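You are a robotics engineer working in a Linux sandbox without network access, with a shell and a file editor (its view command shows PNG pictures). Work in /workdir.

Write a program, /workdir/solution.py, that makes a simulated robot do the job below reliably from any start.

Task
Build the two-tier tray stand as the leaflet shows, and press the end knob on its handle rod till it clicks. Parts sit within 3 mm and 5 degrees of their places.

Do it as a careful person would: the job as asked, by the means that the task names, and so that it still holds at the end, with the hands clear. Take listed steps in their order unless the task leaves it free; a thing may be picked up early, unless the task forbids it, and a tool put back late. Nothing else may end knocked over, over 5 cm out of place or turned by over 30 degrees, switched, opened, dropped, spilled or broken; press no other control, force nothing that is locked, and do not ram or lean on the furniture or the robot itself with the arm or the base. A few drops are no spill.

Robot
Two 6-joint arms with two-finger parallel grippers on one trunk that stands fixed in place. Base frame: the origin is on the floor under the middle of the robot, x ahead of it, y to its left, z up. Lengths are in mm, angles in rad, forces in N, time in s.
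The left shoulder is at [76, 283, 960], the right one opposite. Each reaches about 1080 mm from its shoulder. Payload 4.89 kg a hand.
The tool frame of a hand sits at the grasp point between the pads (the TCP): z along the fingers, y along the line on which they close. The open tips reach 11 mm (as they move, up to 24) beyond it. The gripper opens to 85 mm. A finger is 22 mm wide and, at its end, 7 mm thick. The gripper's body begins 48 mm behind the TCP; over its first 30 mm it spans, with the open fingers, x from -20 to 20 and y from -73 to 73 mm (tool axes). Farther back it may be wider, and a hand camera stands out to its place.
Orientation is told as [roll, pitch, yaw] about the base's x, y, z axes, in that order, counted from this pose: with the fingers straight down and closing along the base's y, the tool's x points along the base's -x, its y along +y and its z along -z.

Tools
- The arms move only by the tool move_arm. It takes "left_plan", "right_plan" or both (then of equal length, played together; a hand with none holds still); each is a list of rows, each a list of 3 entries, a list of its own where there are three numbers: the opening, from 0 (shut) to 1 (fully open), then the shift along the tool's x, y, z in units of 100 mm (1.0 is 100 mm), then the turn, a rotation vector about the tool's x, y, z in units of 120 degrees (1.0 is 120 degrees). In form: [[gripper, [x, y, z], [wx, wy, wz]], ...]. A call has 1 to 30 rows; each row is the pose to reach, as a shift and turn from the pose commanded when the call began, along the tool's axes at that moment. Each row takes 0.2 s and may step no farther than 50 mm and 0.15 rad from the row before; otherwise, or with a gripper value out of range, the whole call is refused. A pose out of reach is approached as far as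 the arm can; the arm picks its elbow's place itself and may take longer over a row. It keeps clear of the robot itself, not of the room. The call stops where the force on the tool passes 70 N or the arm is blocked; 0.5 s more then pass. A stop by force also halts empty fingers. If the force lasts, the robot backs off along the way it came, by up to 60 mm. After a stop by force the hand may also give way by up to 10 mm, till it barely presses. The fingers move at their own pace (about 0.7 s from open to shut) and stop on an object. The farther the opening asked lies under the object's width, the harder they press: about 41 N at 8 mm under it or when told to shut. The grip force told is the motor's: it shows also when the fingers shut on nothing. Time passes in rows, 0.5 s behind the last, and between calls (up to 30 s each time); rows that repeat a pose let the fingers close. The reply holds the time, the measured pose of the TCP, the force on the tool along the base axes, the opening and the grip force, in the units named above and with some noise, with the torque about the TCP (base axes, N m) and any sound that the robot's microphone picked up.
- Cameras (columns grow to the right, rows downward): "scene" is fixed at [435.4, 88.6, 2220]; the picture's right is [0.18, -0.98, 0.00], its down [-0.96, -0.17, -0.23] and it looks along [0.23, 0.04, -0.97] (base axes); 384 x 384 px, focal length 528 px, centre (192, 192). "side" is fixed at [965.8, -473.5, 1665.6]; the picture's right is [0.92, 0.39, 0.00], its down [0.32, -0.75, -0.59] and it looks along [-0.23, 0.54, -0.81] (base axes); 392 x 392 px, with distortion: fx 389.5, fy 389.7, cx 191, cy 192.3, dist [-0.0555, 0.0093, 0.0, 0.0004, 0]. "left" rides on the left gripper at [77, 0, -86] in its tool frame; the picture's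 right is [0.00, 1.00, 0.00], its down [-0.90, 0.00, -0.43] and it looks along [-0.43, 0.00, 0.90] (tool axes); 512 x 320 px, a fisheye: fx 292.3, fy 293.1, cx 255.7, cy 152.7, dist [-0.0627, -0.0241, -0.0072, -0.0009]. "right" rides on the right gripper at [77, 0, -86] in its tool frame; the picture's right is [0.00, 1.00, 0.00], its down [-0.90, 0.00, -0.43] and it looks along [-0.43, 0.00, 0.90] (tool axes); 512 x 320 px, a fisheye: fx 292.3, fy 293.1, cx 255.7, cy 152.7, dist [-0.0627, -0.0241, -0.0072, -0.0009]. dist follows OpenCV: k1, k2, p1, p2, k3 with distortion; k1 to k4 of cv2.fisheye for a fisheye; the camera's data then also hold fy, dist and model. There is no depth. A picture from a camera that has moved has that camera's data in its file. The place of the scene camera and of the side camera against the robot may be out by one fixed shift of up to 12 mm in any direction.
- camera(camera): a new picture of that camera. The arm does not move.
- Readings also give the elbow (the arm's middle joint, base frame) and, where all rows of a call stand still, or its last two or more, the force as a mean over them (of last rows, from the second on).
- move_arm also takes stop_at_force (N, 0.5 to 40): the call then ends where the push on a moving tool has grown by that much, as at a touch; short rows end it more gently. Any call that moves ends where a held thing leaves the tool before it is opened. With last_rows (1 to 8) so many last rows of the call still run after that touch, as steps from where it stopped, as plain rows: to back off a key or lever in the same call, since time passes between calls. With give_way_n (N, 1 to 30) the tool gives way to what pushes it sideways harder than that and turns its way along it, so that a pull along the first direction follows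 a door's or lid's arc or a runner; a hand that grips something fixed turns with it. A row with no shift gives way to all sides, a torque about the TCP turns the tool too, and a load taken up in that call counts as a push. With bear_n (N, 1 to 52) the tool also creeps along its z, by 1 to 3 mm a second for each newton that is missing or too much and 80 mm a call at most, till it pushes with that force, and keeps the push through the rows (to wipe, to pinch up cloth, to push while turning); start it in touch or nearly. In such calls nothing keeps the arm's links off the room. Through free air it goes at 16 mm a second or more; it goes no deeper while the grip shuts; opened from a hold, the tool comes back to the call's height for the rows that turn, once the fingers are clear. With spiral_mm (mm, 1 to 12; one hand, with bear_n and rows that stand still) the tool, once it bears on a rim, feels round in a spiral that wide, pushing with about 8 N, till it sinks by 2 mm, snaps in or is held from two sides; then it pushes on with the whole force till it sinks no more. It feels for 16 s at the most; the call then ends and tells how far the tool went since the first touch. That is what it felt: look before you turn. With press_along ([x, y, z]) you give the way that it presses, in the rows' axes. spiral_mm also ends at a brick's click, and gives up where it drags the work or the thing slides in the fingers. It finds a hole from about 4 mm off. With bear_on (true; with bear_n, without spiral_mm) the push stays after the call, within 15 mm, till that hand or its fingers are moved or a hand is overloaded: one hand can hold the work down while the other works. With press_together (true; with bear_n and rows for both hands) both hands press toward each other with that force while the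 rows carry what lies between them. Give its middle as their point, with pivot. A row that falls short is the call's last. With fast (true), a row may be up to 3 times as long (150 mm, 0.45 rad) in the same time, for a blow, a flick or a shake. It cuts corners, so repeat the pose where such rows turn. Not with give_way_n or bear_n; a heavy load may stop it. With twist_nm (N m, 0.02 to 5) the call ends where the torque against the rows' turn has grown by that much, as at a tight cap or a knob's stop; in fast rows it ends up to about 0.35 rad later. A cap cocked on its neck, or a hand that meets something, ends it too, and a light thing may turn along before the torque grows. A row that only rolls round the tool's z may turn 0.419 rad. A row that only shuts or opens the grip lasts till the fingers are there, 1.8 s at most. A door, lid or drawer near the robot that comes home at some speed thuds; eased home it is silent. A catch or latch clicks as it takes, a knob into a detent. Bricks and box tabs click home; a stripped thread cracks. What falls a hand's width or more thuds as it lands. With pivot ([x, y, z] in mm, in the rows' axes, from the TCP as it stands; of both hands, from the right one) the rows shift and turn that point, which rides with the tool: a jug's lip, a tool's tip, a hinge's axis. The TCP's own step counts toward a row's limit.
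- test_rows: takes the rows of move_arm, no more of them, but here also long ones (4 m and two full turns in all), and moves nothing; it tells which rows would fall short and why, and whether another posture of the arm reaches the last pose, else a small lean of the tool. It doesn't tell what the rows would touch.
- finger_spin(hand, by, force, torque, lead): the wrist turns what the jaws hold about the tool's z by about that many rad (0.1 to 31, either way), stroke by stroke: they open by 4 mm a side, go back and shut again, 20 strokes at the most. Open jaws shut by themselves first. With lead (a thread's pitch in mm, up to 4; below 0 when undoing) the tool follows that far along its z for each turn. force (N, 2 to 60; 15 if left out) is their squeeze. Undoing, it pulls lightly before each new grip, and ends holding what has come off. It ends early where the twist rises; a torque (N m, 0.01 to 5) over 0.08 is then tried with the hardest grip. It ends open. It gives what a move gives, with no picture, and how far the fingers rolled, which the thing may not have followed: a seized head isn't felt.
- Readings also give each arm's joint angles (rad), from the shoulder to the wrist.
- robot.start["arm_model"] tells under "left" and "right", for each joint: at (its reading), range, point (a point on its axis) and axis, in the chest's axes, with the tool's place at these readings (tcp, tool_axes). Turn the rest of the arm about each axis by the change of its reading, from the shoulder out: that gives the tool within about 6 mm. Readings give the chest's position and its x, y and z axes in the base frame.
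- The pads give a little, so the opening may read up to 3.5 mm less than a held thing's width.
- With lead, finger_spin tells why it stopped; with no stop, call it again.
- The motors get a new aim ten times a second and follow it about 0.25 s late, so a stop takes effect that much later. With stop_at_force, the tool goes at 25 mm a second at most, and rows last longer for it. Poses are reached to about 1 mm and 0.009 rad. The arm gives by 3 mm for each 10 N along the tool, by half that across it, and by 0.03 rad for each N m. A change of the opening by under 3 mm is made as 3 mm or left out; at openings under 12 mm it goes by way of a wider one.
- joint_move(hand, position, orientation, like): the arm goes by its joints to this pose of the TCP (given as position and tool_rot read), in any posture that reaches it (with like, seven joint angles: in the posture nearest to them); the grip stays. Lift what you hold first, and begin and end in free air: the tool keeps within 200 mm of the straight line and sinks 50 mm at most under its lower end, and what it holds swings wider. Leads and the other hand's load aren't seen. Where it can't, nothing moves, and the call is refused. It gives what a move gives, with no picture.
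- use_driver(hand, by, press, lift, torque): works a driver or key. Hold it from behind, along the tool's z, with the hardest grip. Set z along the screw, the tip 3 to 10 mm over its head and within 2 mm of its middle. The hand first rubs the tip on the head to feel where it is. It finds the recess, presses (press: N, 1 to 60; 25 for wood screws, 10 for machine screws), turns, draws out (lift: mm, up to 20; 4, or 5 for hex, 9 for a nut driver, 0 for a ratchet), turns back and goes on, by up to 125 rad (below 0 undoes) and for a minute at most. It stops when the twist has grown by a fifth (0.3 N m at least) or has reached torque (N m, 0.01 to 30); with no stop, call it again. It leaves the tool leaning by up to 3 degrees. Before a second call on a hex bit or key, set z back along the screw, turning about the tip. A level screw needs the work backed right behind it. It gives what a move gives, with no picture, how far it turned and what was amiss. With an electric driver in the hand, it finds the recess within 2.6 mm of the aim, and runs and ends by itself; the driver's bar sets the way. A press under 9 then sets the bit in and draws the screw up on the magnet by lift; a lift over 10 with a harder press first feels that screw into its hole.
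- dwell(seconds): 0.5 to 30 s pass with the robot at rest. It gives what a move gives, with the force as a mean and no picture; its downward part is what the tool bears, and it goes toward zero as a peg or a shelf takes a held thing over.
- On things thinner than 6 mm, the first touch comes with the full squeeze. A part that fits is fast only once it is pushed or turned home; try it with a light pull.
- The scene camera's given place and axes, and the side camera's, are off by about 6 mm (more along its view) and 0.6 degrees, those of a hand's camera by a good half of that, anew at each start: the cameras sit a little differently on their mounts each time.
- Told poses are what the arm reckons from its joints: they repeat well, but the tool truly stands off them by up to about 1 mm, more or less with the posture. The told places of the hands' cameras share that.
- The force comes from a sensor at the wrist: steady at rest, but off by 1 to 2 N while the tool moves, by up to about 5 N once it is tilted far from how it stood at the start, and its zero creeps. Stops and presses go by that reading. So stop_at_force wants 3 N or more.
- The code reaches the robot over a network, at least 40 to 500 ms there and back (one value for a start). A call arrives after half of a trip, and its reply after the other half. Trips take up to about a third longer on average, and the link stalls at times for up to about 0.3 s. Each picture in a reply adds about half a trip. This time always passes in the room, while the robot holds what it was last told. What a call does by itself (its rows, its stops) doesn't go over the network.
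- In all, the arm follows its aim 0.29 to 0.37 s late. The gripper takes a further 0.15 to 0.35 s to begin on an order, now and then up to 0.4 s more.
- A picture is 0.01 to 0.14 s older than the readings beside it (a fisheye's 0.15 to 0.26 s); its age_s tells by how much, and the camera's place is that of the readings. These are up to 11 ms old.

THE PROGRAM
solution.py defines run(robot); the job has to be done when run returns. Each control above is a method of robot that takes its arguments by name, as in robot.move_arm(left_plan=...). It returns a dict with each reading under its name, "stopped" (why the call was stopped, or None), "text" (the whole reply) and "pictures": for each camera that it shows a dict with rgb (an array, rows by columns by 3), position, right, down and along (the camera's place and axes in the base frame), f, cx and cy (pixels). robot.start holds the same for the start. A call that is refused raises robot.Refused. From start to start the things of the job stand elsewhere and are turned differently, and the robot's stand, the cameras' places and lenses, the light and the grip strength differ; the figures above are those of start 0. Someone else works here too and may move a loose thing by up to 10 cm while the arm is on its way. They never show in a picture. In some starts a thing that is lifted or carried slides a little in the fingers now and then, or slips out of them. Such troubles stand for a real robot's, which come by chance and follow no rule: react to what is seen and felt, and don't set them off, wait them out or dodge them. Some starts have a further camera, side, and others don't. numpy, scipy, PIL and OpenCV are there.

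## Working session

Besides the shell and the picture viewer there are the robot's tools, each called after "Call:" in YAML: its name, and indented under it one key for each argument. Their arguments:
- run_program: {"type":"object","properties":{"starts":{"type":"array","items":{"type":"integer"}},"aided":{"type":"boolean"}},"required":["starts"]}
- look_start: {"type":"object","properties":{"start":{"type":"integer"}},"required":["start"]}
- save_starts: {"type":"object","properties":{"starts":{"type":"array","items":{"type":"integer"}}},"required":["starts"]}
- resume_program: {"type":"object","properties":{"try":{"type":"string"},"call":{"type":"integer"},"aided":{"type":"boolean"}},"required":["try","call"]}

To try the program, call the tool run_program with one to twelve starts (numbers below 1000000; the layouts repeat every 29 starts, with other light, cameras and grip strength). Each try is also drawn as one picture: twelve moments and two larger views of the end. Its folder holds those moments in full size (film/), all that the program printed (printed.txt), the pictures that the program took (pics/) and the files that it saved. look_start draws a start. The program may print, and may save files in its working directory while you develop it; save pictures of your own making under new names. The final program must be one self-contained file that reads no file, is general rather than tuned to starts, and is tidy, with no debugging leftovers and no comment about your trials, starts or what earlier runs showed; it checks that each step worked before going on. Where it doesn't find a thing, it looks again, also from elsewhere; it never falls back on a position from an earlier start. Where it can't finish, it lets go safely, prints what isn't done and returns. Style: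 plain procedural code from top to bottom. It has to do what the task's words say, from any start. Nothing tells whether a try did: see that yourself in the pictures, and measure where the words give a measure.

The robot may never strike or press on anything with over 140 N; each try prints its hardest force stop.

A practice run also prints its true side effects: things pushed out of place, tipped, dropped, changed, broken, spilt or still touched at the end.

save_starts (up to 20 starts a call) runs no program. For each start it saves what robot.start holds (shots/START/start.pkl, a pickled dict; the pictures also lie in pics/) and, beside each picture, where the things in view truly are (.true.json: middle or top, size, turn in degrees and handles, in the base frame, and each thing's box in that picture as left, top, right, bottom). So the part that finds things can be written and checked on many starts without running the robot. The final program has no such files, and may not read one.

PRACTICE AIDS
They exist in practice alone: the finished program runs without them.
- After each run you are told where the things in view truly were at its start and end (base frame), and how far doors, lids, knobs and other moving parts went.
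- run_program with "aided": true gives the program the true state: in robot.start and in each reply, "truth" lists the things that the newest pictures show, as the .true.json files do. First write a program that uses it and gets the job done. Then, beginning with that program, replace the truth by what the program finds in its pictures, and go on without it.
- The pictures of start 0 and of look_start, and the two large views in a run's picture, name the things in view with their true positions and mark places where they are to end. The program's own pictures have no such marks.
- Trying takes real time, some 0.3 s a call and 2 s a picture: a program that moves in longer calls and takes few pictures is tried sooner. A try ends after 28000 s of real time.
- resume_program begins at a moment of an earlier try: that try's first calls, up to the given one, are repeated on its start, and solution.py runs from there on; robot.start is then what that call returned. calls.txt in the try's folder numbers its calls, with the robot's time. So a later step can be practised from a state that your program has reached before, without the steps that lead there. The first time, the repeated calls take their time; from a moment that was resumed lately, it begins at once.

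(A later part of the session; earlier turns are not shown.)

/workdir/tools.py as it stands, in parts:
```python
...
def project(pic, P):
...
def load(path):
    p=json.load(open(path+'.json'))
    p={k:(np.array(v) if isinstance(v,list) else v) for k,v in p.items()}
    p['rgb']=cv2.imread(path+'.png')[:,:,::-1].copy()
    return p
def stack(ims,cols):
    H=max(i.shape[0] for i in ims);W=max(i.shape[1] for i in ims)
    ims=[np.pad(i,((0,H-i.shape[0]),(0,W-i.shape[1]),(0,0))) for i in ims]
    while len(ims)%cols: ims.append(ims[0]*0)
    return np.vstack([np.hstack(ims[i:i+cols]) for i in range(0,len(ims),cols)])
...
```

```bash
cd /workdir; cat runs/005*/printed.txt | head -62
```

```text
goto t 2.9 [-0.2 -0.2  0. ] [-3.5  3.   3.4] [0.9, -1.2, -2.0] 85.0 None
['stopped', 'text', 'time_s', 'left_position', 'left_tool_rot', 'left_wrist_force', 'left_torque', 'left_opening', 'left_grip_force', 'left_joint angles', 'left_elbow', 'right_position', 'right_tool_rot', 'right_wrist_force', 'right_torque', 'right_opening', 'right_grip_force', 'right_joint angles', 'right_elbow', "left joints allow a turn about the tool's z of", 'chest position', 'chest axes', 'truth', 'pictures']
dwell t 4.0 [-0.2 -0.2  0. ] [-3.5  3.   3.4] [1.0, -1.6, -2.4] 85.0 None
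dwell t 5.0 [-0.2 -0.2  0. ] [-3.5  3.   3.4] [0.8, -0.9, -2.5] 85.0 None
dwell t 6.0 [-0.2 -0.2  0. ] [-3.5  3.   3.4] [0.9, -1.3, -2.5] 85.0 None
zero t 6.9 [-0.2 -0.2  0. ] [-3.5  3.   3.4] [0.9, -1.3, -2.2] 85.0 None
zero t 7.8 [-0.2 -0.2  0. ] [-3.5  3.   3.4] [0.8, -1.5, -2.6] 85.0 None
zero t 8.6 [-0.2 -0.2  0. ] [-3.5  3.   3.4] [1.3, -1.0, -2.6] 85.0 None
step [0.4 0.  0. ] t 10.3 [0.9 0.1 0. ] [-3.5  3.   3.4] [0.7, -1.1, -2.8] 85.0 None
step [0.4 0.  0. ] t 11.2 [0.9 0.1 0. ] [-3.5  3.   3.4] [0.9, -1.0, -2.3] 85.0 None
step [0.4 0.  0. ] t 12.0 [0.9 0.1 0. ] [-3.5  3.   3.4] [0.9, -1.5, -2.7] 85.0 None
step [0.4 0.  0. ] t 12.9 [ 2.   0.3 -0.2] [-3.5  3.   3.4] [0.5, -1.5, -2.9] 85.0 None
step [-0.4  0.   0. ] t 13.7 [ 2.   0.3 -0.1] [-3.5  3.   3.4] [0.8, -1.4, -2.8] 85.0 None
step [-0.4  0.   0. ] t 14.6 [1.  0.  0.2] [-3.5  3.   3.4] [0.7, -1.4, -3.0] 85.0 None
step [-0.4  0.   0. ] t 15.4 [1. 0. 0.] [-3.5  3.   3.4] [0.9, -1.4, -3.2] 85.0 None
step [-0.4  0.   0. ] t 16.3 [-0.1 -0.3  0. ] [-3.5  3.   3.4] [0.9, -1.3, -2.4] 85.0 None
step [0.  0.4 0. ] t 17.1 [-0.2  0.7  0.2] [-3.5  3.   3.4] [1.6, -1.9, -2.9] 85.0 None
step [0.  0.4 0. ] t 18.0 [-0.3  0.7  0.2] [-3.5  3.   3.4] [1.2, -1.9, -2.5] 85.0 None
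step [0.  0.4 0. ] t 18.8 [-0.3  0.7  0.2] [-3.5  3.   3.4] [1.6, -1.7, -2.7] 85.0 None
step [0.  0.4 0. ] t 19.7 [-0.3  1.9  0.2] [-3.5  3.   3.4] [1.1, -2.2, -2.5] 85.0 None
step [ 0.  -0.4  0. ] t 20.6 [-0.3  1.8  0.1] [-3.5  3.   3.4] [1.2, -2.0, -2.7] 85.0 None
step [ 0.  -0.4  0. ] t 21.4 [-0.2  0.9  0.1] [-3.5  3.   3.4] [1.0, -2.3, -2.4] 85.0 None
step [ 0.  -0.4  0. ] t 22.3 [-0.2  0.9  0.1] [-3.5  3.   3.4] [1.4, -2.3, -2.3] 85.0 None
step [ 0.  -0.4  0. ] t 23.1 [ 0.  -0.1  0.1] [-3.5  3.   3.4] [0.6, -2.5, -2.5] 85.0 None
step [0.  0.  0.4] t 24.0 [ 0.  -0.2  0.1] [-3.5  3.   3.4] [0.9, -2.0, -2.3] 85.0 None
step [0.  0.  0.4] t 24.8 [ 0.1 -0.1  1.1] [-3.5  3.   3.4] [1.1, -1.9, -2.3] 85.0 None
step [0.  0.  0.4] t 25.7 [ 0.1 -0.1  1.1] [-3.5  3.   3.4] [0.9, -2.0, -2.5] 85.0 None
step [0.  0.  0.4] t 26.5 [-0.2  0.   2.2] [-3.5  3.   3.4] [0.7, -2.0, -2.8] 85.0 None
step [ 0.   0.  -0.4] t 27.4 [0.  0.2 1.3] [-3.5  3.   3.4] [0.9, -1.5, -2.7] 85.0 None
step [ 0.   0.  -0.4] t 28.2 [0.1 0.2 1.2] [-3.5  3.   3.4] [1.1, -1.9, -2.8] 85.0 None
step [ 0.   0.  -0.4] t 29.1 [0.1 0.2 1.2] [-3.5  3.   3.4] [1.1, -1.7, -2.7] 85.0 None
step [ 0.   0.  -0.4] t 29.9 [0.1 0.1 0.2] [-3.5  3.   3.4] [1.2, -1.8, -2.6] 85.0 None
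turn [0.003 0.    0.   ] t 30.8 [0.1 0.1 0.3] [4.9 4.  3. ] [1.4, -2.3, -2.5] 85.0 None
turn [0.003 0.    0.   ] t 31.6 [0.1 0.  0.3] [4.9 4.  3. ] [1.4, -2.2, -2.7] 85.0 None
turn [0.003 0.    0.   ] t 32.5 [0.1 0.  0.3] [4.9 4.  3. ] [1.2, -2.2, -2.6] 85.0 None
turn [-0.003  0.     0.   ] t 33.3 [0.1 0.  0.3] [4.9 4.  3. ] [1.4, -2.1, -2.7] 85.0 None
turn [-0.003  0.     0.   ] t 34.2 [0.1 0.  0.3] [4.9 4.  3. ] [1.5, -2.3, -2.5] 85.0 None
turn [-0.003  0.     0.   ] t 35.0 [0.1 0.  0.3] [4.9 4.  3. ] [1.8, -2.3, -2.4] 85.0 None
turn [0.    0.003 0.   ] t 35.9 [0.1 0.  0.3] [4.9 4.  3. ] [1.5, -2.2, -2.6] 85.0 None
turn [0.    0.003 0.   ] t 36.7 [0.1 0.  0.3] [4.9 4.  3. ] [1.4, -1.9, -2.8] 85.0 None
turn [0.    0.003 0.   ] t 37.6 [0.1 0.  0.3] [4.9 4.  3. ] [1.5, -2.1, -2.7] 85.0 None
turn [ 0.    -0.003  0.   ] t 38.5 [0.1 0.  0.3] [4.9 4.  3. ] [1.3, -2.6, -2.5] 85.0 None
turn [ 0.    -0.003  0.   ] t 39.3 [0.1 0.  0.3] [4.9 4.  3. ] [1.5, -2.2, -2.6] 85.0 None
turn [ 0.    -0.003  0.   ] t 40.1 [0.1 0.  0.3] [4.9 4.  3. ] [1.4, -2.0, -2.6] 85.0 None
turn [0.    0.    0.003] t 41.0 [0.1 0.  0.3] [4.9 4.  3. ] [1.1, -2.2, -2.4] 85.0 None
turn [0.    0.    0.003] t 41.9 [0.1 0.  0.3] [4.9 4.  3. ] [1.7, -2.3, -2.3] 85.0 None
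turn [0.    0.    0.003] t 42.7 [0.  0.1 0.3] [-3.5  2.  12.4] [1.3, -1.4, -2.4] 85.0 None
turn [ 0.     0.    -0.003] t 43.6 [0.1 0.  0.3] [-3.5  2.  12.4] [1.5, -1.5, -2.7] 85.0 None
turn [ 0.     0.    -0.003] t 44.4 [0.1 0.1 0.3] [-3.5  3.   3.4] [1.6, -1.2, -3.0] 85.0 None
turn [ 0.     0.    -0.003] t 45.3 [0.1 0.1 0.3] [-3.5  3.   3.4] [1.8, -1.7, -3.0] 85.0 None
up t 46.7 [ 0.   0.  40.5] [-3.5  3.   3.4] [1.4, -1.5, -2.7] 85.0 None
down t 48.2 [-0.2  0.2  0.5] [-3.5  3.   3.4] [0.7, -1.8, -2.6] 85.0 None
up t 49.6 [-0.1  0.3 40.2] [-3.5  3.   3.4] [1.1, -2.3, -3.1] 85.0 None
down t 51.1 [-0.3  0.2  0.4] [-3.5  3.   3.4] [1.3, -1.2, -1.9] 85.0 None
up t 52.5 [-0.4  0.5 40.3] [-3.5  3.   3.4] [1.4, -2.1, -2.5] 85.0 None
down t 54.0 [0.1 0.6 0.4] [-3.5  3.   3.4] [1.5, -1.8, -2.2] 85.0 None
slow down t 55.4 [ 0.   0.6 -3.9] [-3.5  3.   3.4] [1.2, -1.9, -2.1] 85.0 None
slow down t 56.9 [ 0.1  0.8 -8.2] [-3.5  3.   3.4] [1.0, -1.7, -2.7] 85.0 None
slow down t 58.3 [ -0.1   0.8 -11.3] [-3.5  3.   3.4] [1.4, -1.7, -2.6] 85.0 None
slow down t 59.8 [  0.4   0.8 -15.7] [-3.5  3.   3.4] [1.4, -2.0, -2.1] 85.0 None
slow down t 61.2 [  0.1   0.7 -19.8] [-3.5  3.   3.4] [1.3, -1.5, -2.0] 85.0 None
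slow down t 62.7 [  0.2   0.9 -24.4] [-3.5  3.   3.4] [1.5, -1.8, -2.0] 85.0 None
```

```bash
cd /workdir; python3 - <<'EOF'
from tools import *
ims=[]
for s in range(29):
    d=pickle.load(open(f'shots/{s}/start.pkl','rb'))
    out=[]
    for c in ['scene','left','right']:
        im=d['pictures'][c]['rgb'].astype(float)+4
        a=np.log(im[...,0]/im[...,1]); b=np.log(im[...,2]/im[...,1])
        m=(a<-0.07)&(b<-0.0)&(im[...,1]>60)
        t=[t for t in json.load(open(f'shots/{s}/pics/000_{c}.true.json'))['things'] if 'wide' in t['name']]
        w=''
        if t:
            uv=project(d['pictures'][c],t[0]['centre']).astype(int)
            w=d['pictures'][c]['rgb'][np.clip(uv[1],0,319),np.clip(uv[0],0,383 if c=='scene' else 511)]
        out.append('%s %.2f %.2f %3d %s'%(c[0],np.median(a[m]),np.median(b[m]),np.median(im[...,1][m]),w))
    if s%3==0: print(s,' | '.join(out), d['pictures']['left']['f'],d['pictures']['left']['dist'])
    if s<16: ims.append(d['pictures']['left' if s%2 else 'right']['rgb'][:,:,::-1])
cv2.imwrite('v/a.png',cv2.resize(stack(ims,4),None,fx=0.7,fy=0.7,interpolation=cv2.INTER_AREA))
cv2.imwrite('v/b.png',stack([cv2.imread(f) for f in sorted(__import__('glob').glob('runs/005_start0/pics/0[1-9]*.png'))+sorted(__import__('glob').glob('runs/005_start0/pics/1*.png'))],3))
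EOF
```

```text
0 s -0.09 -0.13 167 [254 235 180] | l -0.10 -0.14 168 [59 53 45] | r -0.14 -0.12 166 [248 228 169] 292.3 [-0.0627 -0.0241 -0.0072 -0.0009]
3 s -0.16 -0.16 144 [237 213 151] | l -0.16 -0.15 149 [73 74 72] | r -0.17 -0.14 143 [38 32 16] 292.3 [-0.0627 -0.0241 -0.0072 -0.0009]
6 s -0.13 -0.19 107 [191 162 112] | l -0.13 -0.19 121 [73 70 65] | r -0.15 -0.20 122 [193 165 110] 292.3 [-0.0627 -0.0241 -0.0072 -0.0009]
9 s -0.11 -0.17 123 [213 175 120] | l -0.14 -0.15 150 [242 214 151] | r -0.11 -0.13 166 [255 225 164] 292.3 [-0.0627 -0.0241 -0.0072 -0.0009]
12 s -0.16 -0.13 125 [218 188 140] | l -0.11 -0.17 132 [78 73 69] | r -0.15 -0.14 158 [32 32 29] 292.3 [-0.0627 -0.0241 -0.0072 -0.0009]
15 s -0.15 -0.13 129 [211 183 130] | l -0.19 -0.12 140 [40 42 38] | r -0.22 -0.10 147 [57 62 62] 292.3 [-0.0627 -0.0241 -0.0072 -0.0009]
18 s -0.16 -0.12 118 [197 163 111] | l -0.14 -0.12 137 [229 199 143] | r -0.11 -0.15 135 [233 196 140] 292.3 [-0.0627 -0.0241 -0.0072 -0.0009]
numpy/_core/fromnumeric.py:3860: RuntimeWarning: Mean of empty slice.
  return _methods._mean(a, axis=axis, dtype=dtype,
numpy/_core/_methods.py:144: RuntimeWarning: invalid value encountered in scalar divide
  ret = ret.dtype.type(ret / rcount)
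Traceback (most recent call last):
  File "<stdin>", line 15, in <module>
ValueError: cannot convert float NaN to integer
```

View /workdir/v/a.png

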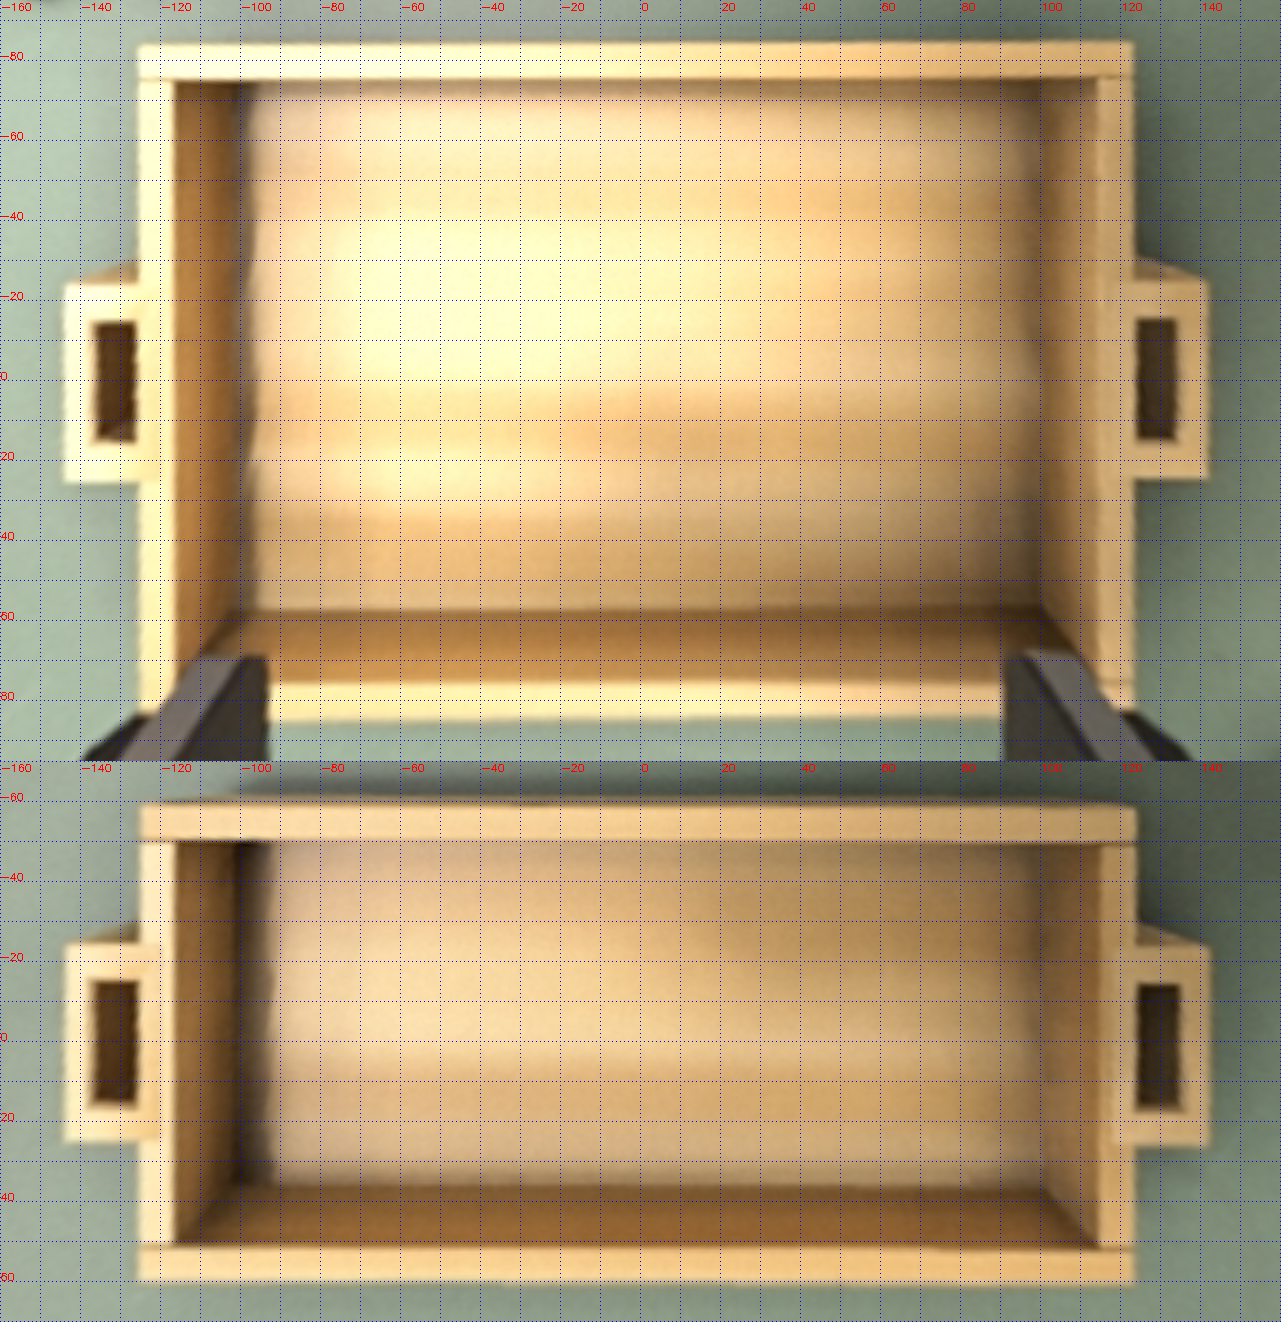

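View /workdir/v/b.png

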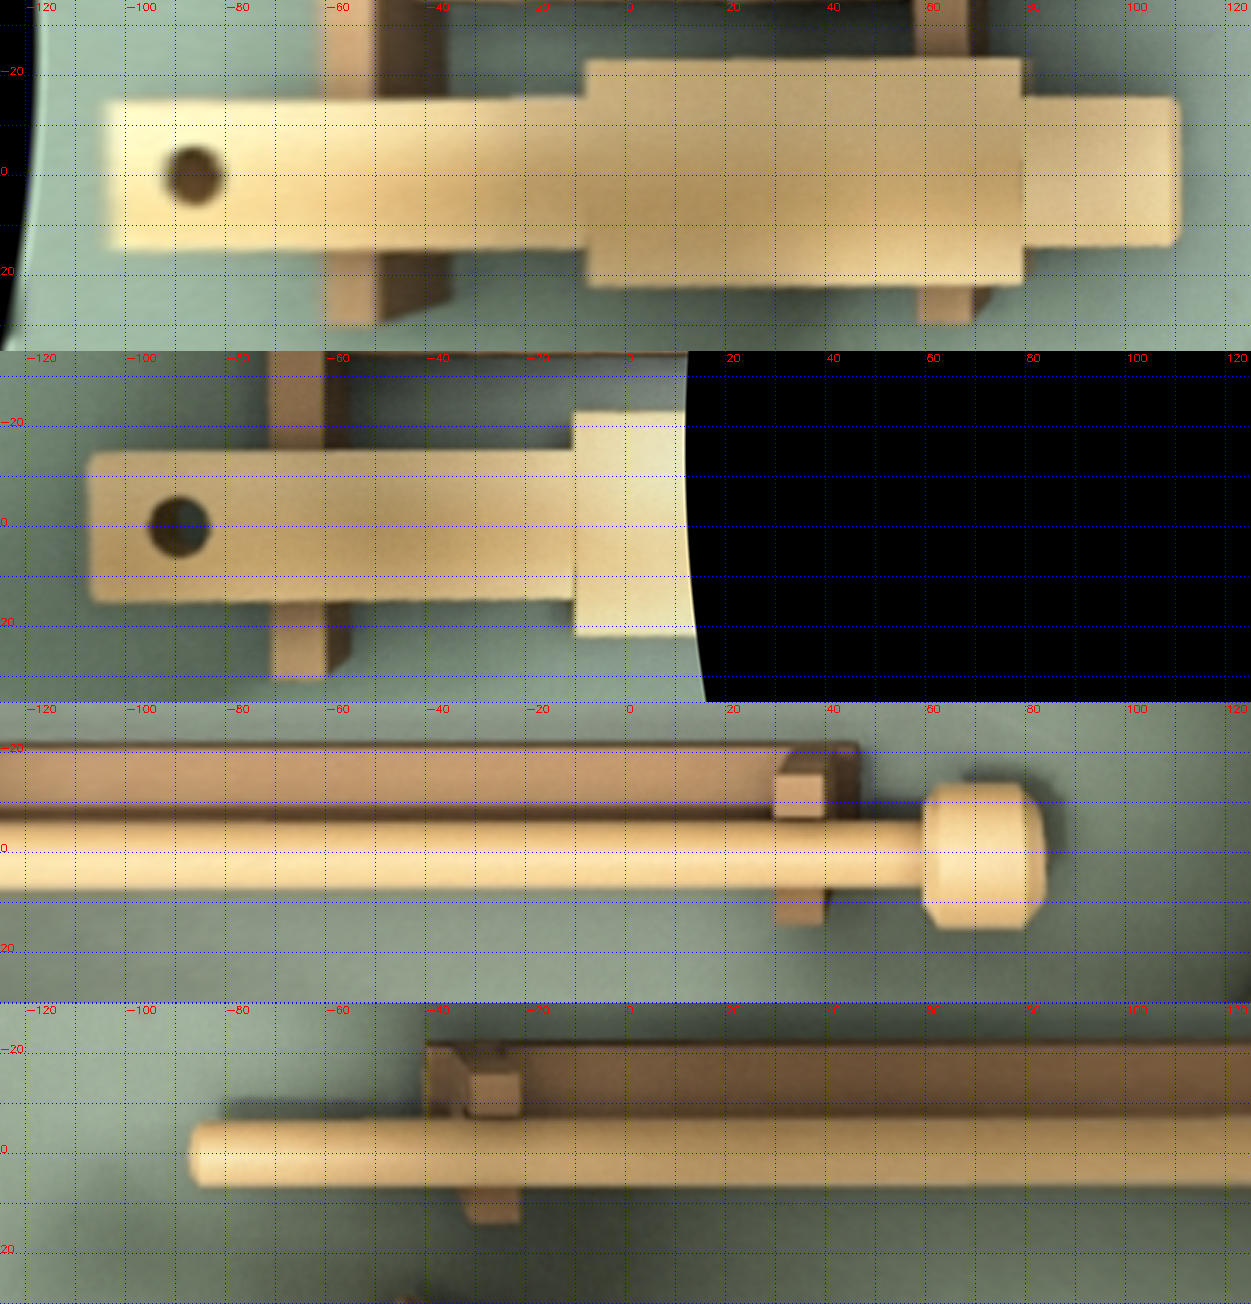

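```bash
cd /workdir; python3 - <<'EOF'
from tools import *
import glob
ims=[]
for s in [1,4,5,10,12,15,17,19,20,21,22,23]:
    d=pickle.load(open(f'shots/{s}/start.pkl','rb'))
    ims.append(d['pictures']['left' if s%2 else 'right']['rgb'][:,:,::-1])
ims+=[cv2.imread(f) for f in sorted(glob.glob('runs/005_start0/pics/*left.png'))[1:]]
cv2.imwrite('v/a.png',cv2.resize(stack(ims,4),None,fx=0.7,fy=0.7,interpolation=cv2.INTER_AREA))
EOF
```

```text
(no output)
```

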